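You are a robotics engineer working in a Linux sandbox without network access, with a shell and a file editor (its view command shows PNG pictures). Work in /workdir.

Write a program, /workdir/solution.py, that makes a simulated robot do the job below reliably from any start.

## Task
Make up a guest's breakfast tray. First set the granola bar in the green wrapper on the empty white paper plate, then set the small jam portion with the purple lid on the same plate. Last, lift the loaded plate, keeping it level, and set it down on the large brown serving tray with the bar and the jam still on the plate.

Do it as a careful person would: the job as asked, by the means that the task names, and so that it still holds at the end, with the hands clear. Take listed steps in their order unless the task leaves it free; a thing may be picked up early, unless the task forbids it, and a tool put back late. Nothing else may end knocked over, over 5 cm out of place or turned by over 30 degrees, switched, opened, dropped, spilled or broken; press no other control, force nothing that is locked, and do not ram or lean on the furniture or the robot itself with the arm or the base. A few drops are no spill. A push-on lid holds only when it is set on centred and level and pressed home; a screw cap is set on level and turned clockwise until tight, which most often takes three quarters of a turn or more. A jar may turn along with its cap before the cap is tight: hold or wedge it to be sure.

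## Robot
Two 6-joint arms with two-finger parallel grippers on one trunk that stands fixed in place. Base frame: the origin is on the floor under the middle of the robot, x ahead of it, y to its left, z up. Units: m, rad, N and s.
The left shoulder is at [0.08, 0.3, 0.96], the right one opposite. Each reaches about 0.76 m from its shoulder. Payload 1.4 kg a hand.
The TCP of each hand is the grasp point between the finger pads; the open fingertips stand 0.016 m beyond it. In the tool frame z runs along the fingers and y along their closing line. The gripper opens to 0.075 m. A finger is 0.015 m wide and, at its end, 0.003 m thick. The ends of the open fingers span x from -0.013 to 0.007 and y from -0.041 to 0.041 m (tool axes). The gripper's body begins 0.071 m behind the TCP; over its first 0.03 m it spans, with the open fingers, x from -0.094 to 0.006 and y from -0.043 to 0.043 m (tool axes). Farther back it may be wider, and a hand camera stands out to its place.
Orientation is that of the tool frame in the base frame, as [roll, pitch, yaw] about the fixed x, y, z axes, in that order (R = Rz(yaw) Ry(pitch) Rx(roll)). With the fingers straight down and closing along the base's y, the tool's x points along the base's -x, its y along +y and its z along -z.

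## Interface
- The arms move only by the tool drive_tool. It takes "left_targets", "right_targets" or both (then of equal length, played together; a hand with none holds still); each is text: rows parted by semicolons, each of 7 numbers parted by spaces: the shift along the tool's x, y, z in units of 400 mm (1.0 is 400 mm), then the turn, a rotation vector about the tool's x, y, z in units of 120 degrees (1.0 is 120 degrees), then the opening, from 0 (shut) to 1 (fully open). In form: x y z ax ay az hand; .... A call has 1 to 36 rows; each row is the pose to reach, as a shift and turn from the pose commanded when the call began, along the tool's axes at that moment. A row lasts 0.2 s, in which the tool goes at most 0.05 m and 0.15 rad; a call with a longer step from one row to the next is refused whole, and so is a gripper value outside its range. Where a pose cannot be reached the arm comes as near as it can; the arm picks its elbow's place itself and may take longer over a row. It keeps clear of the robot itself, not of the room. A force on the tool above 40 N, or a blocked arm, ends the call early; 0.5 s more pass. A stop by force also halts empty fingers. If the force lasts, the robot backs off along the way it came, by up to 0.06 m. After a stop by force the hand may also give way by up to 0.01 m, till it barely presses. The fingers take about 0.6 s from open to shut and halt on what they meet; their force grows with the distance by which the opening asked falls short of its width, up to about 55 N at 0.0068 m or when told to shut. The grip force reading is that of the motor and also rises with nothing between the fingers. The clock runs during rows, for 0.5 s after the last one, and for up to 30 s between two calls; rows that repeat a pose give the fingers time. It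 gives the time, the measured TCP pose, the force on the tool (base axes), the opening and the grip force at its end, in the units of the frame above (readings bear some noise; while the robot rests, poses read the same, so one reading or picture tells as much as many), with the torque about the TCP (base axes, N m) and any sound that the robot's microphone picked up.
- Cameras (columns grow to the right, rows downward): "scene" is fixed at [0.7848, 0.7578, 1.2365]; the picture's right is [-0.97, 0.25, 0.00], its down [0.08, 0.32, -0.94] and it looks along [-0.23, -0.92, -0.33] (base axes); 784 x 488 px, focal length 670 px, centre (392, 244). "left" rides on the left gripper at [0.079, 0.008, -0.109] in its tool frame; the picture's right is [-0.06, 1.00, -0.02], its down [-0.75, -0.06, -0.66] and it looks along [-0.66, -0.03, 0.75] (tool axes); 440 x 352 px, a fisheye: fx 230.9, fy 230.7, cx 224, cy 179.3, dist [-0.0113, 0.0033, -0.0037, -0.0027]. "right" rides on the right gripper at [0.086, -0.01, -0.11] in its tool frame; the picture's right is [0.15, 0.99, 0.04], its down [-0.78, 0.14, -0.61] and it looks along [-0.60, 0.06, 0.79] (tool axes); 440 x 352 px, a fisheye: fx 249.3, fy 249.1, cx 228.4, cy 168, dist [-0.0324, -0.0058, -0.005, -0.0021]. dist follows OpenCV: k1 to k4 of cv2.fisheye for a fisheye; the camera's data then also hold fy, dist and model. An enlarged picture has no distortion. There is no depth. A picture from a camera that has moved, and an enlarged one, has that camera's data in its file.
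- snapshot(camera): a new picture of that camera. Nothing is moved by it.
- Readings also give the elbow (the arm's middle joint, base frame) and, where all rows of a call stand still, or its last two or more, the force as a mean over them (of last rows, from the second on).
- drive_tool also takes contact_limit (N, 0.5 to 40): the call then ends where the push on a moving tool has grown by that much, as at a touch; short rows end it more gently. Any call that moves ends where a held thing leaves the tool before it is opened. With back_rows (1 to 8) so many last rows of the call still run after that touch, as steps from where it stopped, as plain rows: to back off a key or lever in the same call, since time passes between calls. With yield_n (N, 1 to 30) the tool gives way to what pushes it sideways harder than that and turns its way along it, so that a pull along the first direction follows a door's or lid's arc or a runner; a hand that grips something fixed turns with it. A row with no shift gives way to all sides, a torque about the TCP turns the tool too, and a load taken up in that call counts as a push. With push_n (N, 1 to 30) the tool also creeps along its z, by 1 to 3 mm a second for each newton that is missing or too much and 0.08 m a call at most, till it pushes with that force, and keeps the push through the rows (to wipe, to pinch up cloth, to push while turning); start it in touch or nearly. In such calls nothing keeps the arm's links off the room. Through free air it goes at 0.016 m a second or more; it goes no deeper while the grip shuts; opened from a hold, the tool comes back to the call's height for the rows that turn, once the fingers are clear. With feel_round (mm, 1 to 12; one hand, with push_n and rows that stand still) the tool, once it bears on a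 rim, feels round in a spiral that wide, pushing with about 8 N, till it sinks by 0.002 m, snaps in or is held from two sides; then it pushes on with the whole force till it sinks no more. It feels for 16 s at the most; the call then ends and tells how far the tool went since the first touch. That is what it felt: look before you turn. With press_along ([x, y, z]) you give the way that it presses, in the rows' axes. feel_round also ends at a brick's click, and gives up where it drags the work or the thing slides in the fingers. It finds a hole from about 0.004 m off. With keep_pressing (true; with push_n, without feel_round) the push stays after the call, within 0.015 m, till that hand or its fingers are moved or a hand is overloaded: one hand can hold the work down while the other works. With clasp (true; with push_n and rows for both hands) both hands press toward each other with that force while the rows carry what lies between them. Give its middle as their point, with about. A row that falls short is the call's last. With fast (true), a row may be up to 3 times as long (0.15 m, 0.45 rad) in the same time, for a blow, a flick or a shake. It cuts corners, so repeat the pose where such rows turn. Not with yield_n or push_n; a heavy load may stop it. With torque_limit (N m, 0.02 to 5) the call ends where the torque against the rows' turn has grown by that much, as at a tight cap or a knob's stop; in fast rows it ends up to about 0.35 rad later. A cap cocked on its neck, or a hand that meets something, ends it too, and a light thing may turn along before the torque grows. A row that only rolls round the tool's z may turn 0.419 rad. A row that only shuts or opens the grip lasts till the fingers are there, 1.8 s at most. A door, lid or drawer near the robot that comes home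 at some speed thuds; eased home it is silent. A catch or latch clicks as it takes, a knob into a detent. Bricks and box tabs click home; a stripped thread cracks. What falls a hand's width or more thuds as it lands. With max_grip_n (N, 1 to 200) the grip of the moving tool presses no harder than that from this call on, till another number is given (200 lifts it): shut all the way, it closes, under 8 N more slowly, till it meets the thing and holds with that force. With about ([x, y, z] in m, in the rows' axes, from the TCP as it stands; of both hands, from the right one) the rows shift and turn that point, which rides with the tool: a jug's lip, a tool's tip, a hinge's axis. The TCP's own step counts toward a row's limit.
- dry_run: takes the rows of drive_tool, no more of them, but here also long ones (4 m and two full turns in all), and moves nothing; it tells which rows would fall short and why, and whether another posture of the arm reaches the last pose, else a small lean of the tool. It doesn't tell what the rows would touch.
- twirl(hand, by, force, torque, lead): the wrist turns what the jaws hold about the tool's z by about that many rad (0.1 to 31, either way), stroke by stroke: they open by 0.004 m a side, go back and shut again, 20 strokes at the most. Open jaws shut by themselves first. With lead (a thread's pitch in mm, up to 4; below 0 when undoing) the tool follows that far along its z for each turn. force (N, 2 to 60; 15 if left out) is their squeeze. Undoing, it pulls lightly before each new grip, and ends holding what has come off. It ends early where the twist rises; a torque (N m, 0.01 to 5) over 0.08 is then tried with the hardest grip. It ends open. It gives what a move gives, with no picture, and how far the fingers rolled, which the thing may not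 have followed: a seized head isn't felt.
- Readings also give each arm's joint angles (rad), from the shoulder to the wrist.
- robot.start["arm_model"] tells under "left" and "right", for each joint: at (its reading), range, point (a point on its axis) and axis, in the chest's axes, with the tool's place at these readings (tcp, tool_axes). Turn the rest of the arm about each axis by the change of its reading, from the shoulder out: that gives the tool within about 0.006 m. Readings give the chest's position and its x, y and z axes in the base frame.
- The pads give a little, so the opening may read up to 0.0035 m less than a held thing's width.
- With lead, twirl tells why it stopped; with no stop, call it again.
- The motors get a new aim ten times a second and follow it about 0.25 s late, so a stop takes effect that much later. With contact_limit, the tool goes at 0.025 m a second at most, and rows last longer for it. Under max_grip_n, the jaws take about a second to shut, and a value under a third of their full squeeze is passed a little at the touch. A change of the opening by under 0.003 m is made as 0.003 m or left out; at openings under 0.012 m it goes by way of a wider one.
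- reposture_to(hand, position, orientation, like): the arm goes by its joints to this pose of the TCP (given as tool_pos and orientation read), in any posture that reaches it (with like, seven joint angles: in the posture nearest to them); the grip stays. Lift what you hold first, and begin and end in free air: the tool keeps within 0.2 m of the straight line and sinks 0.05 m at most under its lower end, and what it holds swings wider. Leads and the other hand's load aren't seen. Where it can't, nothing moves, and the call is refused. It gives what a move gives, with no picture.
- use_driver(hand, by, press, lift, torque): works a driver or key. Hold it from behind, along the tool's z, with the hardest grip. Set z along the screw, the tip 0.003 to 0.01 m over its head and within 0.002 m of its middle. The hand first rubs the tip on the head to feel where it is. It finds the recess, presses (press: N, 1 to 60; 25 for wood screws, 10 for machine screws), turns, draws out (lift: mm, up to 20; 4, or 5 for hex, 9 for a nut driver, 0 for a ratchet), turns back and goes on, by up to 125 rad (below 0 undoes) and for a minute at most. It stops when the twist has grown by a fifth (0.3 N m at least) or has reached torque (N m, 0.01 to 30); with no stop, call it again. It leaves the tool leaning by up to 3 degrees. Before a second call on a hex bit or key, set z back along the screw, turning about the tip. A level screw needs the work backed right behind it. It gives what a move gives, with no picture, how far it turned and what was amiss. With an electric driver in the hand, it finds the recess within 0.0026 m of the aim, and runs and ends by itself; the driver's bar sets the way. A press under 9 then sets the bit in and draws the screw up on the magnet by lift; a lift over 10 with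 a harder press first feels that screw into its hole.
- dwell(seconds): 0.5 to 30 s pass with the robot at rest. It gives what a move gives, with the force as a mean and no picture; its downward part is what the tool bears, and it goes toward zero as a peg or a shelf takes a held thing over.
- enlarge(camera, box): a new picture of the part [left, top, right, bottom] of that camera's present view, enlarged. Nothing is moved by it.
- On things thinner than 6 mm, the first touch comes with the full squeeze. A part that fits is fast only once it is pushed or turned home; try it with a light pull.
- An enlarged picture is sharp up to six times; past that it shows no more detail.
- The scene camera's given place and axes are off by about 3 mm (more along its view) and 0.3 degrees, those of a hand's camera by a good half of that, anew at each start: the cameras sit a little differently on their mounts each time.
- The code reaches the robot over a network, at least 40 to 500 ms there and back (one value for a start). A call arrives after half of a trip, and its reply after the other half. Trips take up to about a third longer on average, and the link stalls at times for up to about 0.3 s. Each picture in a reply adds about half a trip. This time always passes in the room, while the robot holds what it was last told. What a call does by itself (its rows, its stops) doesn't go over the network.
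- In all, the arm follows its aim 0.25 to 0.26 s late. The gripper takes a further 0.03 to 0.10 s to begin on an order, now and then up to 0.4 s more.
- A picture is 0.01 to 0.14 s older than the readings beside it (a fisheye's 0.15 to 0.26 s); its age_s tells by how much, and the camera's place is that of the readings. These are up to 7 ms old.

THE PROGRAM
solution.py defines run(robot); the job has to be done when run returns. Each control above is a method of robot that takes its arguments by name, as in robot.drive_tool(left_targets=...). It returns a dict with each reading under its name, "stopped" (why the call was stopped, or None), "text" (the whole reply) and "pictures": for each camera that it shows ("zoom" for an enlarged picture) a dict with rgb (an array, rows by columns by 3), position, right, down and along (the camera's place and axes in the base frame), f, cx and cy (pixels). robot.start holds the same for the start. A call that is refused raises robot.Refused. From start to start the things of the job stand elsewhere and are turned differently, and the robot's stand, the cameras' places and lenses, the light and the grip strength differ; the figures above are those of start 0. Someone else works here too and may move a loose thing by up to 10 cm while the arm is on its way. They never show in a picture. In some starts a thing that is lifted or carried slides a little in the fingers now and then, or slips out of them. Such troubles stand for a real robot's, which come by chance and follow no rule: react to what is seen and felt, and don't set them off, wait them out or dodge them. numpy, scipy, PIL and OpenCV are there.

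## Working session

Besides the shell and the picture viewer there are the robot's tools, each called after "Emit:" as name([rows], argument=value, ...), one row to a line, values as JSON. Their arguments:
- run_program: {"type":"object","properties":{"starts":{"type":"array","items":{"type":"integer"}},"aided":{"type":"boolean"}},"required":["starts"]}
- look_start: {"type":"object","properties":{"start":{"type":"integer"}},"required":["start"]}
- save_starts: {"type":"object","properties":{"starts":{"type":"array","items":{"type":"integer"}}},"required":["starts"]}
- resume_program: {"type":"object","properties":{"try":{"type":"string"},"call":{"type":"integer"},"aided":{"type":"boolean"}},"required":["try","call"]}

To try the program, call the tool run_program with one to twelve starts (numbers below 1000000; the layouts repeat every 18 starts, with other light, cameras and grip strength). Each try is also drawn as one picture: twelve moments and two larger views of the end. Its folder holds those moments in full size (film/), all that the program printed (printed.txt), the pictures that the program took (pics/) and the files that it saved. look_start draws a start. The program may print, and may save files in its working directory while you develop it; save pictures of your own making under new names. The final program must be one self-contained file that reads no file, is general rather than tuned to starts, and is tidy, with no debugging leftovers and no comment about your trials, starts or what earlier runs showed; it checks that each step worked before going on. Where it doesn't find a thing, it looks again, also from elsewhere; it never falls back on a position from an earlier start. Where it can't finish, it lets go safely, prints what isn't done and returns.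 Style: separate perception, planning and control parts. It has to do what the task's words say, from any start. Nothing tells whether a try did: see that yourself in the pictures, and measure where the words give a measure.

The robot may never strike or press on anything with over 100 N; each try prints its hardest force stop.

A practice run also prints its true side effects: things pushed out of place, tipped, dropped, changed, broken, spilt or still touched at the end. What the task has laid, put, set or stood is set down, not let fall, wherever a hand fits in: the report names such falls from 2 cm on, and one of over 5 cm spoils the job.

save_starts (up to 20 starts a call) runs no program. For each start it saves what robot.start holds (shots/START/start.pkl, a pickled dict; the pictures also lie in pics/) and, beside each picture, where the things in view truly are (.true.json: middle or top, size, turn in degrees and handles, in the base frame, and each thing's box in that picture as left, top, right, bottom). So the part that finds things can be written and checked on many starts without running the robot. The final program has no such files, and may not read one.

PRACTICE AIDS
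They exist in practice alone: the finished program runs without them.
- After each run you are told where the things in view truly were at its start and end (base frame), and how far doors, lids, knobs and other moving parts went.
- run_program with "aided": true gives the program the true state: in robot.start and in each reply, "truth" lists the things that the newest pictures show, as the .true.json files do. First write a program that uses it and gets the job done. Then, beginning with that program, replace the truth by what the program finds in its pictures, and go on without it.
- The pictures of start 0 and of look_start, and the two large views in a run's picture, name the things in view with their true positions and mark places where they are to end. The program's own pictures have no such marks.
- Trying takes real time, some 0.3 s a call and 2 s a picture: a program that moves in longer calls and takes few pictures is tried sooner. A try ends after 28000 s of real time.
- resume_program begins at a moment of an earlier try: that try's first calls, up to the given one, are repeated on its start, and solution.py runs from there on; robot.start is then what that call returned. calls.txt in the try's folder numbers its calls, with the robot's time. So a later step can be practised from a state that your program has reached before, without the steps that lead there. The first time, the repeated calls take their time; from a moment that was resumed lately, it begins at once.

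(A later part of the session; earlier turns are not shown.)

```bash
cd /workdir/dev && cat src/c_world.py
```

```text
@dataclass(eq=False)
class Thing:
    """A thing of the job. Dishes are told by their edge's polarity, food by its colour."""
    name: str
    shape: np.ndarray
    size: np.ndarray
    polarity: int = 0
    colour: str = ""
    scale_doubt: float = 0.005
    state: np.ndarray = None

    @property
    def place(self):
        """The middle of its foot."""
        return self.state[:3]

    @property
    def pose(self):
        return Pose(self.place, turn([*self.state[TILT_X:], 0]) @ turn(self.state[YAW] * UP))


class Eye:
    """A camera, with an estimate of how it is tilted (about x and y) and raised against its readings."""

    def __init__(self, name, doubt):
        self.name, self.error, self.doubt = name, np.zeros(3), np.diag(np.square(doubt))

    def truly(self, pose):
        return Pose(pose.p + self.error[2] * UP, turn(self.error * [1, 1, 0]) @ pose.R)

    def as_read(self, pose):
        return Pose(pose.p - self.error[2] * UP, turn(self.error * [-1, -1, 0]) @ pose.R)

    def age(self, joint_travel):
        """The error drifts as the arm changes its posture."""
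        self.doubt = self.doubt + np.diag(np.square([0.9 * DEG, 0.9 * DEG, 0.005])) * min(0.1 + joint_travel, 2)


@dataclass
class Sighting:
    """A thing in one picture: its expected state, the doubt about that, and what the picture says."""
    thing: Thing
    expected: np.ndarray
    doubt: np.ndarray
    state: np.ndarray
    match: object = None


class Reader:
    """Finds things in one view, together with the error of the camera that took it."""

    def __init__(self, view, eye, pivot, counter):
        self.view, self.eye, self.pivot = view, eye, pivot
        self.root = np.linalg.cholesky(eye.doubt)
        self.error, self.doubt, self.misfit, self.found = eye.error, eye.doubt, 0.0, []
        self.white = self.counter_colour(counter)

    def counter_colour(self, height):
        """The colour that the white counter has in this picture."""
        grid = WORK_MIDDLE + WORK_HALF * np.array(list(product(np.linspace(-0.4, 1, 20), np.linspace(-1, 1, 60))))
        pixels = self.pixels(np.c_[grid, np.full(len(grid), height)], self.error)
        pixels = pixels[self.view.shows(pixels)]
        colours = self.view.rgb[self.view.index(pixels)] if len(pixels) > 20 else self.view.rgb.reshape(-1, 3)
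        light = colours.min(axis=1)
        return np.median(colours[light >= np.median(light)], axis=0) + 1

    def pixels(self, points, error):
        raised = error[..., None, 2:] * UP
        return self.view.project((points - self.pivot - raised) @ turn(error * [1, 1, 0]) + self.pivot)

    def outline(self, sighting, error):
        return self.pixels(placed(sighting.thing.shape, sighting.state), error)

    def on_level(self, pixels, height):
        """Where the rays through these pixels meet a level plane."""
        tilt = turn(self.error * [1, 1, 0])
        origin = self.pivot + tilt @ (self.view.camera.p - self.pivot) + self.error[2] * UP
        rays = self.view.rays(pixels) @ tilt.T
        return origin + rays * (height - origin[2]) / np.minimum(rays[..., 2:], -1e-3)

    def adjust(self, sightings, error):
        """Fit the sightings' states and the camera's error. Gives that error, its doubt and the misfit."""
        free = [s.doubt > 0 for s in sightings]

        def residuals(z):
            error, parts = self.eye.error + self.root @ z[:3], [z]
            for s, mask, part in zip(sightings, free, np.split(z[3:], np.cumsum(np.sum(free, axis=1)))):
                s.state = s.expected.copy()
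                s.state[mask] += s.doubt[mask] * part
                off = s.match.errors(self.outline(s, error))
                parts.append(off / s.match.NOISE / (1 + (2 * off / s.match.NOISE) ** 2) ** 0.25)
            return np.concatenate(parts)

        guess = [np.linalg.solve(self.root, error - self.eye.error)]
        guess += [(s.state - s.expected)[mask] / s.doubt[mask] for s, mask in zip(sightings, free)]
        fit = least_squares(residuals, np.concatenate(guess), method="lm", xtol=1e-5, ftol=1e-5)
        residuals(fit.x)
        doubt = self.root @ np.linalg.inv(fit.jac.T @ fit.jac)[:3, :3] @ self.root.T
        return self.eye.error + self.root @ fit.x[:3], doubt, fit.cost

    def find_dish(self, thing, plan):
        """Go through the steps of a search till a dish's edge is found clearly, else take the best find."""
        finds = []
        for expected, doubt, tries, handicap in plan:
            sighting, misfit, shown, traced = self.trace_dish(thing, expected, doubt, tries)
            merit = traced - max(0.22, 0.35 * shown) - handicap
            trace(thing.name, "shown", shown, "traced", traced, "merit", merit, sighting.state[:2])  #DBG
            if merit > 0:
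                finds.append((merit, sighting, misfit))
                if traced > 0.65 * shown:
                    break
        return any(self.accept(sighting, misfit) for _, sighting, misfit in sorted(finds, key=lambda f: -f[0]))

    def trace_dish(self, thing, expected, doubt, tries):
        """Fit a dish's edge around its expected state.

        Gives the sighting, its misfit, and the shares of that edge that are in view and that really show.
        """
        view, spread = self.view, np.diag(doubt)[doubt > 0]

        def unpack(z):
            return expected + z[..., 3:] @ spread, self.error + z[..., :3] @ np.linalg.cholesky(self.doubt).T

        def score(z, blur):
            state, error = unpack(z)
            ring = silhouette(self.pixels(placed(thing.shape, state), error))
            inner = 0.85 * ring + 0.15 * ring.mean(axis=1, keepdims=True)
            wrong = (wrong_shade[view.index(inner)] * view.shows(inner)).mean(axis=1)
            return ring_score(view, ring, thing.polarity, blur) * (1 - 0.6 * wrong) * in_work_area(state)

        wrong_shade = np.clip(0.5 - 2 * thing.polarity * ((view.rgb / self.white).min(axis=2) - 0.65), 0, 1)
        state, error = unpack(best_guess(score, 3 + len(spread), tries))
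        sighting = Sighting(thing, expected, doubt, state)
        for reach in (3, 2):
            sighting.match = EdgeMatch(view, silhouette(self.outline(sighting, error)), thing.polarity, reach)
            error, _, misfit = self.adjust([sighting], error)
        ring = silhouette(self.outline(sighting, error))
        shown = view.shows(ring).mean()
        return sighting, misfit, shown, ring_score(view, ring, thing.polarity, 0) - UNSEEN * (1 - shown)

    def still_there(self, food):
        """Whether a patch of its colour covers about the outline that a piece of food should have."""
        outline = self.pixels(placed(food.shape, food.state), self.error)
        offs = [np.abs(patch.errors(outline)).mean()
                for patch in colour_patches(self.view, food.colour, self.white) if patch.used.mean() > 0.4]
        trace("still there?", np.array(offs))  #DBG
        return min(offs, default=np.inf) < 10

    def find_food(self, thing, resting):
        """Look for a colour patch of the thing's size and shape; resting(place) is how it would lie there."""
        options = []
        for patch in colour_patches(self.view, thing.colour, self.white):
            top = resting(thing, self.pivot)[0][Z] + 0.8 * thing.size[2]
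            place = self.on_level(patch.middle, top)
            if patch.used.mean() < 0.6 or not in_work_area(place):
                continue
            expected, doubt = resting(thing, place)
            footprint = self.on_level(patch.outline, top)[:, :2].astype(np.float32)
            _, (one, other), angle = cv2.minAreaRect(footprint)
            if not 0.5 < max(one, other) / thing.size[0] < 4:
                continue
            for yaw in (angle, angle + 90):
                state = expected + np.eye(7)[YAW] * yaw * DEG
                sighting = Sighting(thing, state, doubt, state, patch)
                error, _, misfit = self.adjust([sighting], self.error)
                off = np.abs(patch.errors(self.outline(sighting, error))).mean()
                trace(thing.name, place, "misfit", misfit, "off", off, np.ptp(patch.outline, axis=0))  #DBG
                if misfit < 15 and off < 0.5 + 0.02 * np.ptp(patch.outline, axis=0).max():
                    options.append((misfit, sighting))
        return any(self.accept(sighting, misfit) for misfit, sighting in sorted(options, key=lambda o: o[0]))

    def accept(self, sighting, misfit_alone):
        """Add a sighting, if it agrees with the others on where the counter is."""
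        error, doubt, misfit = self.adjust([*self.found, sighting], self.error)
        trace(sighting.thing.name, "accept?", misfit - self.misfit - misfit_alone, "alone", misfit_alone)  #DBG
        if misfit > self.misfit + misfit_alone + 15:
            return False
        self.found.append(sighting)
        self.error, self.doubt, self.misfit = error, doubt, misfit
        return True

    def commit(self):
        """Fit all that was found at once, and keep the result. Gives the things seen."""
        if self.found:
            self.eye.error, self.eye.doubt, _ = self.adjust(self.found, self.error)
        for s in self.found:
            s.thing.state = s.state
            if any(other.thing.polarity for other in self.found):
                s.thing.scale_doubt = min(s.thing.scale_doubt, 0.025)
        return {s.thing for s in self.found}


WORK_MIDDLE, WORK_HALF = np.array([0.62, 0.0]), np.array([0.28, 0.68])


def in_work_area(place):
    return (np.abs(place[..., :2] - WORK_MIDDLE) < WORK_HALF).all(axis=-1)


class World:
    """What is known of the counter and the four things on it."""

    def __init__(self, shoulder_height):
        self.plate = Thing("plate", plate_shape(), np.array([2 * PLATE_RADIUS] * 2 + [PLATE_HEIGHT]), polarity=1)
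        self.tray = Thing("tray", tray_shape(), TRAY_SIZE, polarity=-1, scale_doubt=0.01)
        self.bar = Thing("granola bar", bar_shape(), BAR_SIZE, colour="green", scale_doubt=0.02)
        self.jam = Thing("jam portion", jam_shape(), JAM_SIZE, colour="purple", scale_doubt=0.06)
        self.food = [self.bar, self.jam]
        self.counter = shoulder_height - 0.1

    def ground(self, points, dishes=None):
        """The height of what lies under these points: counter, tray or plate."""
        height = np.full(points.shape[:-1], self.counter)
        for dish in (self.tray, self.plate) if dishes is None else dishes:
            if dish.state is None:
                continue
            inset = self.inset(dish, points)
            wall, floor = (PLATE_RADIUS - PLATE_WELL, PLATE_FLOOR) if dish is self.plate else (TRAY_WALL, TRAY_FLOOR)
            top = dish.place[2] + np.interp(inset, [0, wall], [dish.size[2], floor])
            height = np.where(inset >= 0, np.maximum(top, height), height)
        return height

    def inset(self, thing, points):
        """How far inside a thing's edge these points lie, seen from above."""
        local = (points - thing.place) @ turn(thing.state[YAW] * UP)
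        if thing is self.plate:
            return PLATE_RADIUS - span(local)
        beyond = np.abs(local[..., :2]) - thing.state[SCALE] * thing.size[:2] / 2
        return -span(np.maximum(beyond, 0)) - np.minimum(beyond.max(axis=-1), 0)

    def lies_on(self, thing, dish):
        """Whether a thing is known to lie well inside a dish."""
        margin = PLATE_RADIUS - 0.005 if thing is self.plate else 0.02 + thing.size[0] / 4
        return thing.state is not None and dish.state is not None and self.inset(dish, thing.place) > margin

    def resting(self, food, place):
        """The state of a piece of food that lies at this place, and the doubt about it."""
        height = float(self.ground(place))
        scale = 1.0 if food.state is None or food is self.bar else food.state[SCALE]
        on_dish = height > self.counter
        lift, tilt = (0.003, 3 * DEG) if on_dish else (0.001, 0)
        return (np.array([*place[:2], height, 0, scale, 0, 0]),
                np.array([0.1, 0.1, lift, 1, food.scale_doubt, tilt, tilt]))

    def load_of(self, dish):
        return [food for food in self.food if self.lies_on(food, dish)]

    def carry_plate(self, place):
        """Take it that the plate has come to this place, with its load."""
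        by = place - self.plate.place
        for thing in (*self.load_of(self.plate), self.plate):
            thing.state[:3] += by

    def search_plan(self, dish, thorough):
        """Where to look for a dish, nearest first: expected state, doubt, number of samples and handicap."""
        turns, lift, tilt = dish is self.tray, 0, 0
        known = dish.state is not None
        if known:
            last = np.array([*dish.place[:2], self.counter, dish.state[YAW], 1, 0, 0])
            if dish is self.plate and self.lies_on(dish, self.tray):
                last[Z], lift, tilt = self.counter + TRAY_FLOOR, 0.002, DEG
            elif dish is self.plate and self.tray.state is not None and self.inset(self.tray, dish.place) > -0.094:
                last[Z], lift, tilt = self.counter + TRAY_FLOOR, 0.008, 5 * DEG
            yield last, np.array([0.015, 0.015, lift, 0.05 * turns, dish.scale_doubt, tilt, tilt]), 3000, 0
            if thorough:
                yield last, np.array([0.07, 0.07, lift, 0.3 * turns, dish.scale_doubt, tilt, tilt]), 15000, 0.08
        if thorough:
            anywhere = np.array([*WORK_MIDDLE, self.counter, 0, 1, 0, 0])
            doubt = np.array([*0.6 * WORK_HALF, 0, 1.5 * turns, dish.scale_doubt, 0, 0])
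            yield anywhere, doubt, 40000, 0.28 if known else 0.1

    def read(self, view, eye, pivot, wanted, ignored=()):
        """Update the things that this view shows; those wanted are sought everywhere. Gives those seen."""
        reader = Reader(view, eye, pivot, self.counter)
        riders = {food: food.place - self.plate.place for food in self.load_of(self.plate)}
        for dish in [self.plate] + [self.tray] * (self.tray in wanted):
            if dish not in ignored and reader.find_dish(dish, self.search_plan(dish, dish in wanted)):
                dish.state = reader.found[-1].state
        for food in self.food:
            if food not in ignored:
                reader.find_food(food, self.resting)
        seen = reader.commit()
        for food in set(riders) - seen:
            food.state[:3] = self.plate.place + riders[food]
        record(self, reader, wanted, ignored, None)  #DBG
        return seen

    def read_held_plate(self, view, hand, held):
        """The plate's pose in tool axes: `held`, unless it is clearly seen to have swivelled or slid in the pinch."""
        about_pinch = (hand @ held).shifted(-hand.p)
        plate = replace(self.plate, shape=about_pinch(self.plate.shape))
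        reader = Reader(view, Eye("hand", [0.2 * DEG, 0.2 * DEG, 0.001]), hand.p, self.counter)
        doubt = np.array([0.004, 0.004, 0.003, 4 * DEG, 0, 2.5 * DEG, 2.5 * DEG])
        sighting, _, shown, traced = reader.trace_dish(plate, np.array([*hand.p, 0, 1, 0, 0]), doubt, 3000)
        plate.state = sighting.state
        reader.found = [sighting]; trace("held shown", shown, "traced", traced); record(self, reader, [], [], (hand.p, hand.R, held.p, held.R))  #DBG
        return hand.inverse() @ plate.pose @ about_pinch if traced > max(0.75 * shown, 0.3) else held
```

```bash
cd /workdir/dev && cat src/d_planning.py src/e_control.py
```

```text
# ======================================================================================
# Planning
# ======================================================================================

PAD = np.array([0.0005, 0.0, 0.009])    # where the fingertips meet a low thing, in tool axes
CARRY_HEIGHT = 0.036                    # just over the rims, so that nothing can fall far
CAMERA_RADIUS = 0.013
LEAST_SLACK = 0.005                     # an elbow that gets straighter than this may snap through
FINGER_SKIN = np.array([[x, y, 0.016 - back]
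                        for back in (0, 0.007, 0.015, 0.025, 0.037, 0.05, 0.063)
                        for x in np.linspace(0.007, -0.004 - 0.7 * back, 3)
                        for y in (0, 0.003 + 0.4 * back)])
FINGER_ROOT = np.array([[x, y, z] for x, y in ((0.007, 0.028), (-0.02, 0.028), (-0.05, 0.028), (-0.094, 0.012))
                        for z in (-0.05, -0.065)])
RIM_PITCH = 28 * DEG                    # the slope of the plate's wall, along which the fingers pinch it
LOADED_DROOP = 1.5 * DEG                # how far the wrist gives under the plate
RIM_BITE = 0.02
RIM_OPENING = 0.026
RELEASE = 0.011                         # how far the fingers open to let go of food


def hand_axes(yaw, lean, side_tilt=0.0):
    """Fingers down and closing across `yaw`, then leaned so that they point along it. Takes stacks."""
    yaw, lean, side_tilt = (np.asarray(a, float)[..., None] for a in (yaw, lean, side_tilt))
    return turn(yaw * UP) @ turn(side_tilt * AHEAD) @ turn(-lean * LEFT) @ FINGERS_DOWN


def grid(*ranges):
    return [a.ravel() for a in np.meshgrid(*ranges, indexing="ij")]


def both_fingers(corners, R, opening):
    """Points of both fingers from the TCP, for stacks of tool axes and openings."""
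    one = corners + np.asarray(opening)[..., None, None] / 2 * LEFT
    return np.concatenate([one, one * [1, -1, 1]], axis=-2) @ np.swapaxes(R, -1, -2)


def shortfall(value, wanted):
    """0 where a value has the wanted size, growing to 1 where it is zero."""
    return np.maximum(1 - value / wanted, 0) ** 2


@dataclass
class Grasp:
    """A hand pose with the opening to come in with. A hold that is not firm only serves to shift a thing."""
    pose: Pose
    opening: float
    held: Pose              # the thing in tool axes, once it is held: x along the fingers, z up
    size: np.ndarray        # its size along those axes
    firm: bool

    @property
    def corners(self):
        return self.size * list(product((-0.5, 0.5), (-0.5, 0.5), (0, 1)))


class Planner:
    """Chooses hand poses for one arm by rating many candidates."""

    def __init__(self, world, kinematics, eye, camera_in_tool):
        self.world, self.kinematics, self.eye, self.camera = world, kinematics, eye, camera_in_tool

    def slack(self, p, R):
        read = self.eye.as_read(Pose(p, R))
        return self.kinematics.slack(read.p, read.R)

    def outward(self, place):
        return bearing(place - self.kinematics.base)

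    def lookout(self, yaw, distance=0.42):
        """A high pose from which the hand's camera overlooks the counter in this direction."""
        base = np.array([*self.kinematics.base[:2], self.world.counter + 0.18])
        return Pose(base + distance * heading(yaw), hand_axes(yaw, 32 * DEG))

    def short_of(self, goal, grasp, distance):
        """The pose that holds food at carrying height, this far before the pose that sets it down."""
        lowest = (goal @ grasp.held)(grasp.corners)[:, 2].min()
        return goal.shifted((self.world.counter + CARRY_HEIGHT - lowest) * UP - distance * np.cross(goal.R[:, 1], UP))

    def gap(self, points, things):
        """The least distance from each set of points to these things."""
        gaps = [np.ones(points.shape[:-2])]
        for thing in things:
            if thing.state is not None:
                inset = self.world.inset(thing, points)
                top = thing.place[2] + thing.size[2]
                if thing.polarity:
                    top = np.where(inset > 0, self.world.ground(points, [thing]), top)
                apart = np.stack([-inset, points[..., 2] - top], axis=-1)
                gaps.append((span(np.maximum(apart, 0)) + np.minimum(apart.max(axis=-1), 0)).min(axis=-1))
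        return np.min(gaps, axis=0)

    def camera_gap(self, p, R, things):
        lens = (p + R @ self.camera)[:, None]
        return np.minimum(self.gap(lens, things), lens[:, 0, 2] - self.world.counter) - CAMERA_RADIUS

    def lean_for_plate(self):
        """The least lean at which the hand reaches the middle of the plate."""
        leans = np.arange(0, 48, 2) * DEG
        R = hand_axes(self.outward(self.world.plate.place), leans)
        reached = self.slack(self.world.plate.place + 0.012 * UP - R @ PAD, R) > 0.008
        return leans[reached][0] if reached.any() else leans[-1]

    def approach(self, food, present=None):
        """How to lay hands on a piece of food, or None. Prefers the present grasp."""
        far = span(food.place - self.kinematics.base) > 0.63
        grasp = self.pick(food, present and present.pose.R)
        if grasp is None or far and (not grasp.firm or present is not None and present.opening == 0):
            return self.hook(food) or grasp
        return grasp

    def pick(self, food, present=None):
        """The best way to take a piece of food by two opposite sides, or None. Prefers the present tool axes."""
        world = self.world
        size = food.size * food.state[SCALE]
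        quarter, skew, lean, side_tilt, part = grid(
            range(0, 4, 1 if size[0] < FULL_OPENING - 0.015 else 2), np.arange(-45, 46, 5) * DEG,
            np.arange(-18, 52, 3) * DEG, np.array([-5, 0, 5]) * DEG, np.linspace(-0.3, 0.3, 7))
        length, width = size[quarter % 2], size[1 - quarter % 2]
        way, offset = food.state[YAW] + quarter * np.pi / 2, part * length
        R = hand_axes(way + skew, lean, side_tilt)
        p = food.place + offset[:, None] * heading(way) - R @ PAD + 0.008 * UP
        slack = np.minimum(self.slack(p, R), self.slack(p + CARRY_HEIGHT * UP, R) + 0.008)
        upright = np.maximum(self.lean_for_plate() - lean, 0)
        firm = (upright < 13 * DEG) & (np.abs(part) < 0.21) & (np.abs(skew) < 21 * DEG)
        cost = ((skew / (12 * DEG)) ** 2 + (side_tilt / (4 * DEG)) ** 2 + 6 * shortfall(slack, 0.015)
                + ((lean - 30 * DEG) / (30 * DEG)) ** 2 + (part / 0.2) ** 2 + 1.5 * (quarter % 2)
                + np.where(firm, (offset / 0.012) ** 2 + (upright / (6 * DEG)) ** 2, 12))
        if present is not None:
            cost += np.minimum(np.linalg.norm(rotvec(present.T @ R), axis=1) / (15 * DEG), 2)
        best = [k for k in np.argsort(cost) if slack[k] > LEAST_SLACK][:1500]
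        if not best:
            return None
        k, play = grid(best, [0.014, 0.026, 0.04])
        p, R, opening = p[k], R[k], np.minimum(width[k] + play, FULL_OPENING)
        fingers = both_fingers(FINGER_SKIN, R, opening)
        p[:, 2] = food.place[2] - fingers[..., 2].min(axis=1)
        fingers += p[:, None]
        others = [t for t in (world.bar, world.jam, world.plate, world.tray) if t is not food and t.state is not None]
        beside = [t for t in others if not (t.polarity and world.inset(t, food.place) > 0)]
        own, near, lens = self.gap(fingers, [food]), self.gap(fingers, beside), self.camera_gap(p, R, others)
        total = (cost[k] + 6 * shortfall(own, 0.012) + 6 * shortfall(near, 0.01) + 6 * shortfall(lens, 0.014)
                 + 10 * play + 1000 * ((own < 0.003) | (lens < 0.003)))
        choice = total.argmin()
        trace("pick", food.name, "cost", total[choice], "skew/lean/side", np.array([skew, lean, side_tilt])[:, k[choice]] / DEG, "off", offset[k[choice]], "need", self.lean_for_plate() / DEG, "slack", slack[k[choice]], "gaps", np.array([own, near, lens])[:, choice].round(3), "open", opening[choice], firm[k[choice]])  #DBG
        if total[choice] > 1000:
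            return None
        pose, k = Pose(p[choice], R[choice]), k[choice]
        squared = Pose(food.place + offset[k] * (heading(way[k]) - heading(way[k] + skew[k])), turn((way[k] + skew[k]) * UP))
        return Grasp(pose, opening[choice], pose.inverse() @ squared, np.array([length[k], width[k], size[2]]), firm[k])

    def hook(self, food):
        """For food beyond grasping reach: the shut fingers lie on their side over its far edge, or on its top. Or None."""
        size, yaw = food.size * food.state[SCALE], self.outward(food.place)
        lean, beyond = grid(np.arange(41, 66, 2) * DEG, np.arange(-0.05, 0.07, 0.003))
        R = hand_axes(yaw, lean) @ turn(-np.pi / 2 * UP)
        spot = food.place + size[2] * UP + beyond[:, None] * heading(yaw)
        p = spot + 0.003 * UP - R @ FINGERTIP.mean(axis=0)
        slack, inset = self.slack(p, R), self.world.inset(food, spot)
        far_edge = beyond[inset > 0].max()
        cost = (((beyond - far_edge - 0.012) / 0.008) ** 2 + lean / (5 * DEG) + 4 * shortfall(slack, 0.012)
                + 1000 * ((slack < LEAST_SLACK) | ((beyond < 0) & (inset < 0.006))))
        choice = cost.argmin()
        trace("hook", cost[choice], lean[choice] / DEG, beyond[choice] - far_edge, slack[choice])  #DBG
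        pose = Pose(p[choice], R[choice])
        return Grasp(pose, 0.0, pose.inverse() @ Pose(food.place, turn(yaw * UP)), size, False) if cost[choice] < 1000 else None

    def set_aside(self, food, grasp):
        """The hand pose that leaves badly held food on the counter close by, lying handier for the next grasp.

        It comes no nearer to the counter's front edge than it or the plate's middle is already.
        """
        world = self.world
        steps = np.arange(-0.09, 0.091, 0.01)
        dx, dy, part = grid(steps, steps, np.linspace(0, 1, 5))
        shift = np.c_[dx, dy, 0 * dx]
        start = grasp.pose @ grasp.held
        spot = start.p + shift
        swing = wrap(self.outward(food.place) - bearing(start.R[:, 0]))
        R = turn(part[:, None] * swing * UP) @ grasp.pose.R
        p = spot - R @ grasp.held.p
        way = start.p + 0.005 * UP + np.linspace(0.5, 1, 3)[:, None] * shift[:, None]
        room = self.gap(way, {*world.food, world.plate, world.tray} - {food}) - grasp.size[0] / 2
        cost = (((span(spot - self.kinematics.base) - 0.56) / 0.04) ** 2 + (span(shift) / 0.05) ** 2
                + ((1 - part) * swing / (15 * DEG)) ** 2 + 20 * shortfall(room, 0.025) + 20 * shortfall(self.slack(p, R), 0.01)
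                + 1000 * (spot[:, 0] < min(start.p[0], world.plate.place[0]) - 0.001))
        choice = cost.argmin()
        trace("aside", cost[choice], shift[choice], part[choice] * swing / DEG)  #DBG
        return Pose(p[choice], R[choice])

    def set_down(self, food, grasp, present=None):
        """The hand pose that sets a held piece of food in the plate's well, beside the other piece, or None.

        The first piece goes off the middle to leave room.
        """
        world, plate = self.world, self.world.plate
        other = world.jam if food is world.bar else world.bar
        held, (length, width, _) = grasp.held, grasp.size
        steps = np.arange(-0.048, 0.049, 0.006)
        dx, dy, swing, tip = grid(steps, steps, np.arange(-48, 49, 8) * DEG, np.arange(-3, 16, 3) * DEG)
        yaw = self.outward(plate.place) + swing
        R = hand_axes(yaw, np.arctan2(-held.R[0, 2], -held.R[2, 2]) + tip)
        spot = plate.place + np.c_[dx, dy, np.full(len(dx), PLATE_FLOOR)]
        p = spot - R @ held.p
        slack = self.slack(p, R)
        keep = (slack > LEAST_SLACK) & (np.hypot(dx, dy) < 0.05)
        if not keep.any():
            return None
        dx, dy, swing, tip, yaw, R, p, slack = (a[keep] for a in (dx, dy, swing, tip, yaw, R, p, slack))
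        edge = np.array(list(product(np.linspace(-0.5, 0.5, 5) * length, np.linspace(-0.5, 0.5, 3) * width, [0.005])))
        edge = p[:, None] + held(edge) @ np.swapaxes(R, 1, 2)
        fingers = p[:, None] + both_fingers(FINGER_SKIN, R, width + RELEASE)
        tips = p[:, None] + both_fingers(FINGERTIP, R, width + RELEASE)
        extent = np.maximum(span(edge - plate.place).max(axis=1), span(tips - plate.place).max(axis=1) + 0.012)
        overhang = np.maximum(extent - PLATE_WELL + 0.004, 0)
        near = self.gap(np.concatenate([edge, fingers], axis=1), [other])
        lens = self.camera_gap(p, R, [other, plate, world.tray])
        cost = ((overhang / 0.006) ** 2 + (tip / (5 * DEG)) ** 2 + (swing / (40 * DEG)) ** 2 + (dx ** 2 + dy ** 2) / 0.04 ** 2
                + 5 * shortfall(slack, 0.015) + 20 * shortfall(near, 0.01) + 6 * shortfall(lens, 0.014)
                + 1000 * (lens < 0.002))
        if other.state is None or world.inset(plate, other.place) < 0:
            cost += 10 * shortfall(np.abs(dy * np.cos(yaw) - dx * np.sin(yaw)), 0.032)
        if present is not None:
            cost += np.minimum(span(p - present.p) / 0.02, 1) + np.linalg.norm(rotvec(present.R.T @ R), axis=1) / (20 * DEG)
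        choice = cost.argmin()
        trace("place", food.name, "cost", cost[choice], "d", np.array([dx, dy])[:, choice], "swing/tip", np.array([swing, tip])[:, choice] / DEG, "slack/over/near/lens", np.array([slack, overhang, near, lens])[:, choice].round(3))  #DBG
        return Pose(p[choice], R[choice]) if cost[choice] < 1000 else None

    def rim_grip(self, present=None):
        """The pose in which the open fingers straddle the plate's rim, and the way in; or None."""
        world, plate = self.world, self.world.plate
        swing, roll = grid(np.arange(-60, 61, 5) * DEG, [-np.pi / 2, np.pi / 2])
        yaw = self.outward(plate.place) + swing
        tilt = turn([*plate.state[TILT_X:], 0])
        inward = heading(yaw) @ tilt.T
        R = tilt @ hand_axes(yaw, np.pi / 2 - RIM_PITCH) @ turn(roll[:, None] * UP)
        p = plate.place + PLATE_HEIGHT * tilt[:, 2] - PLATE_RADIUS * inward - R @ [-0.002, 0, 0.016 - RIM_BITE]
        fingers = both_fingers(np.concatenate([FINGER_SKIN, FINGER_ROOT]), R, RIM_OPENING)
        lowest = ((p[:, None] + both_fingers(FINGERTIP, R, RIM_OPENING) - plate.place) @ tilt[:, 2]).min(axis=1)
        p += (0.003 - lowest)[:, None] * tilt[:, 2]
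        slack = np.minimum(self.slack(p + CARRY_HEIGHT * UP, R), self.slack(p - 0.05 * inward, R))
        near = np.min([self.gap((p - back * inward)[:, None] + fingers, [world.tray]) for back in (0, 0.02, 0.04)], axis=0)
        food = self.gap(p[:, None] + fingers - 0.01 * UP, [world.bar, world.jam])
        cost = ((swing / (40 * DEG)) ** 2 + (yaw / (40 * DEG)) ** 2 + 5 * shortfall(slack, 0.02)
                + 8 * shortfall(near, 0.012) + 8 * shortfall(food, 0.008) + 1000 * (slack < LEAST_SLACK))
        if present is not None:
            cost += np.linalg.norm(rotvec(present.T @ R), axis=1) / (15 * DEG)
        choice = cost.argmin()
        trace("rim", cost[choice], "yaw/roll", np.array([yaw, roll])[:, choice] / DEG, np.array([slack, near, food])[:, choice])  #DBG
        return (Pose(p[choice], R[choice]), inward[choice]) if cost[choice] < 1000 else None

    def landing(self, held, present=None):
        """The hand pose that sets the held plate level on the tray with the fingers clear of its rim, or None.

        `held` is the plate's pose in tool axes.
        """
        tray = self.world.tray
        steps = np.arange(-0.08, 0.081, 0.008)
        dx, dy, swing = grid(steps, steps, np.arange(-60, 61, 5) * DEG)
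        yaw = self.outward(tray.place) + swing
        R = turn(yaw[:, None] * UP) @ turn(-LOADED_DROOP * LEFT) @ turn(-bearing(held.R[2]) * UP) @ held.R.T
        spot = tray.place + np.c_[dx, dy, np.full(len(dx), TRAY_FLOOR)]
        p = spot - R @ held.p
        slack = np.minimum(self.slack(p + CARRY_HEIGHT * UP, R), self.slack(p - 0.04 * R[:, :, 2], R))
        room = self.world.inset(tray, spot) - PLATE_RADIUS
        fingers = p[:, None] + both_fingers(np.concatenate([FINGER_SKIN, FINGER_ROOT]), R, RIM_OPENING)
        low = fingers[..., 2] < tray.place[2] + tray.size[2] + 0.002
        inside = np.where(low, self.world.inset(tray, fingers) - TRAY_WALL / 2, 1).min(axis=1)
        cost = ((dx ** 2 + dy ** 2) / 0.025 ** 2 + (swing / (40 * DEG)) ** 2 + 5 * shortfall(slack, 0.02)
                + 30 * shortfall(room, 0.035) + np.minimum(2 * shortfall(inside, 0.01), 2) + 1000 * ((slack < LEAST_SLACK) | (room < 0.005)))
        if present is not None:
            cost += np.minimum(span(p - present.p) / 0.02, 1) + np.linalg.norm(rotvec(present.R.T @ R), axis=1) / (40 * DEG)
        choice = cost.argmin()
        trace("landing", cost[choice], np.array([dx, dy, slack, room, inside])[:, choice], swing[choice] / DEG)  #DBG
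        return Pose(p[choice], R[choice]) if cost[choice] < 1000 else None


# ======================================================================================
# Control
# ======================================================================================

BRISK, STEADY, GENTLE = 0.03, 0.018, 0.008    # mean metres a row
FOOD_GRIP, PLATE_GRIP = 5.0, 7.0              # newtons; a hard pinch would flick a plate that slides


class Arm:
    """Moves one arm. Poses given to it and by it are true ones, as far as its camera has told."""

    def __init__(self, robot, side, world):
        self.robot, self.side = robot, side
        self.kinematics = Kinematics(robot.start, side)
        self.eye = Eye(side, [3 * DEG, 3 * DEG, 0.015])
        self.take(robot.start)
        self.command, self.opening = self.reading, FULL_OPENING
        self.joints_at_last_look = self.joints
        self.seen = set()       # what its camera has shown since a hand last touched anything
        camera = self.reading.inverse()(robot.start["pictures"][side]["position"])
        self.plan = Planner(world, self.kinematics, self.eye, camera)

    def take(self, reply):
        axes = Rotation.from_euler("xyz", reply[f"{self.side}_orientation"]).as_matrix()
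        self.reading = Pose(np.array(reply[f"{self.side}_tool_pos"]), axes)
        self.joints = np.array(reply[f"{self.side}_joint angles"])[Kinematics.JOINTS]
        self.width, self.squeeze = reply[f"{self.side}_gripper_width"], reply[f"{self.side}_finger_force"]

    def holds(self, least_width):
        return self.opening == 0 and self.width > least_width and self.squeeze > 1.5

    @property
    def pose(self):
        return self.eye.truly(self.reading)

    def within_reach(self, pose):
        """The pose, drawn in toward the shoulder as far as needed."""
        pulls = np.arange(0, 0.15, 0.0005)[:, None] * heading(bearing(self.kinematics.base - pose(self.kinematics.wrist)))
        slack = self.kinematics.slack(pose.p + pulls, pose.R)
        return pose.shifted(pulls[np.argmax(np.minimum(slack, LEAST_SLACK))])

    def drive(self, command, speed=BRISK, opening=None, rest=0, **options):
        """Ease the commanded pose along a straight line. Tells whether the robot ran it to its end."""
        self.opening = self.opening if opening is None else opening
        line = np.linspace(0, 1, 21)
        path = [self.within_reach(self.command.toward(command, part)) for part in line]
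        effort = np.cumsum([0] + [1e-6 + a.distance(b) for a, b in zip(path, path[1:])])
        count = min(int(np.ceil(effort[-1] / speed)), 36 - rest)
        clock = np.minimum(np.arange(1, count + rest + 1) / count, 1)
        rows = []
        for part in np.interp(clock ** 2 * (3 - 2 * clock) * effort[-1], effort, line):
            aim = self.within_reach(self.command.toward(command, part))
            step = self.command.inverse() @ aim
            numbers = [*step.p / 0.4, *rotvec(step.R) / (120 * DEG), np.clip(self.opening / FULL_OPENING, 0, 1)]
            rows.append(" ".join(f"{n:.6f}" for n in numbers))
        reply = self.robot.drive_tool(**{f"{self.side}_targets": "; ".join(rows)}, **options)
        self.take(reply)
        trace(self.side[0], "t", reply["t"], "true", self.pose.p, "lag", ((self.reading.p - aim.p) * 1e3).round(1), "F", np.array(reply[f"{self.side}_force"]), "elb", self.joints[2], round(float(self.kinematics.solve(aim.p, aim.R)[0][2]), 2), "w", self.width, reply[f"{self.side}_finger_force"], *[f"{k}: {v}" for k, v in reply.items() if v and not k.startswith(("left_", "right_", "chest", "t", "pictures", "stops so", "left joints", "right joints", "stopped in"))])  #DBG
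        self.command = self.reading if reply["stopped"] or "out of reach" in reply["text"] else aim
        return not reply["stopped"]

    def move(self, pose, speed=BRISK, opening=None):
        return self.drive(self.eye.as_read(pose), speed, opening)

    def travel(self, pose, opening):
        """Go to a pose in free air; by the joints, if the straight way ends short or in an odd posture."""
        goal = self.eye.as_read(pose)
        posture = self.kinematics.solve(goal.p, goal.R)[0]
        self.drive(goal, BRISK, opening)
        if np.abs(self.joints - posture).max() > 0.3:
            self.take(self.robot.reposture_to(hand=self.side, position=goal.p.tolist(),
                                              orientation=Rotation.from_matrix(goal.R).as_euler("xyz").tolist(),
                                              like=np.insert(posture, 2, 0).tolist()))
            self.command = goal
            trace("REPOSTURE")  #DBG

    def rise(self, height):
        """Go straight up, if the hand is lower than this."""
        if self.pose.p[2] < height - 0.015:
            self.drive(self.command.shifted((height - self.pose.p[2]) * UP), STEADY)

    def settle(self, pose, tolerance=0.003, rounds=2):
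        """Make up for the distance by which the soft joints rest off their command."""
        goal = self.eye.as_read(pose)
        for _ in range(rounds):
            miss, twist = goal.p - self.reading.p, rotvec(goal.R @ self.reading.R.T)
            if np.linalg.norm(miss) < tolerance or np.linalg.norm(self.command.p - goal.p) > 0.02:
                break
            self.drive(Pose(self.command.p + 0.85 * miss, turn(0.85 * twist) @ self.command.R), GENTLE)

    def lift(self, pose, speed=GENTLE):
        """Go to a pose, making up for the height by which a rising hand lags. Tells whether nothing stopped it."""
        done = self.move(pose, speed)
        for _ in range(2):
            low = pose.p[2] - self.pose.p[2]
            if done and low > 0.006:
                done = self.drive(self.command.shifted(min(0.8 * low, 0.012) * UP), GENTLE)
        return done

    def grip(self, opening, force=None):
        """Move the fingers and wait for them."""
        self.drive(self.command, opening=opening, rest=1, **({"max_grip_n": force} if force else {}))

    def touch_down(self, pose, press=-0.002):
        """Lower the hand onto a surface expected at this pose, till it no longer follows its command.

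        It then rests there, with the command `press` metres deeper than a bare touch needs.
        Gives how much higher than expected the surface was.
        """
        goal = self.eye.as_read(pose)
        lag, step, free = 0.007, max(self.command.p[2] - goal.p[2] - 0.003, 0.004), True
        while self.command.p[2] > goal.p[2] - 0.035:
            before = self.reading.p[2]
            sideways = np.clip(0.5 * (goal.p - self.reading.p), -0.003, 0.003) * [free, free, 0]
            finished = self.drive(self.command.shifted(sideways - step * UP), GENTLE)
            behind = self.reading.p[2] - self.command.p[2]
            free = before - self.reading.p[2] > 0.0012 and behind < 0.012
            lag = behind if free else lag
            if not finished or behind > max(lag + 0.006, 0.007):
                break
            step = 0.004
        level = self.reading.p[2]
        trace("touched", (self.reading.p - goal.p) * 1e3)  #DBG
        for _ in range(4):
            excess = level - lag - press - self.command.p[2]
            if excess < 0.001 or self.reading.p[2] > level + 0.001:
                break
            self.drive(self.command.shifted(min(excess, 0.005) * UP), GENTLE)
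        return level - goal.p[2]
```

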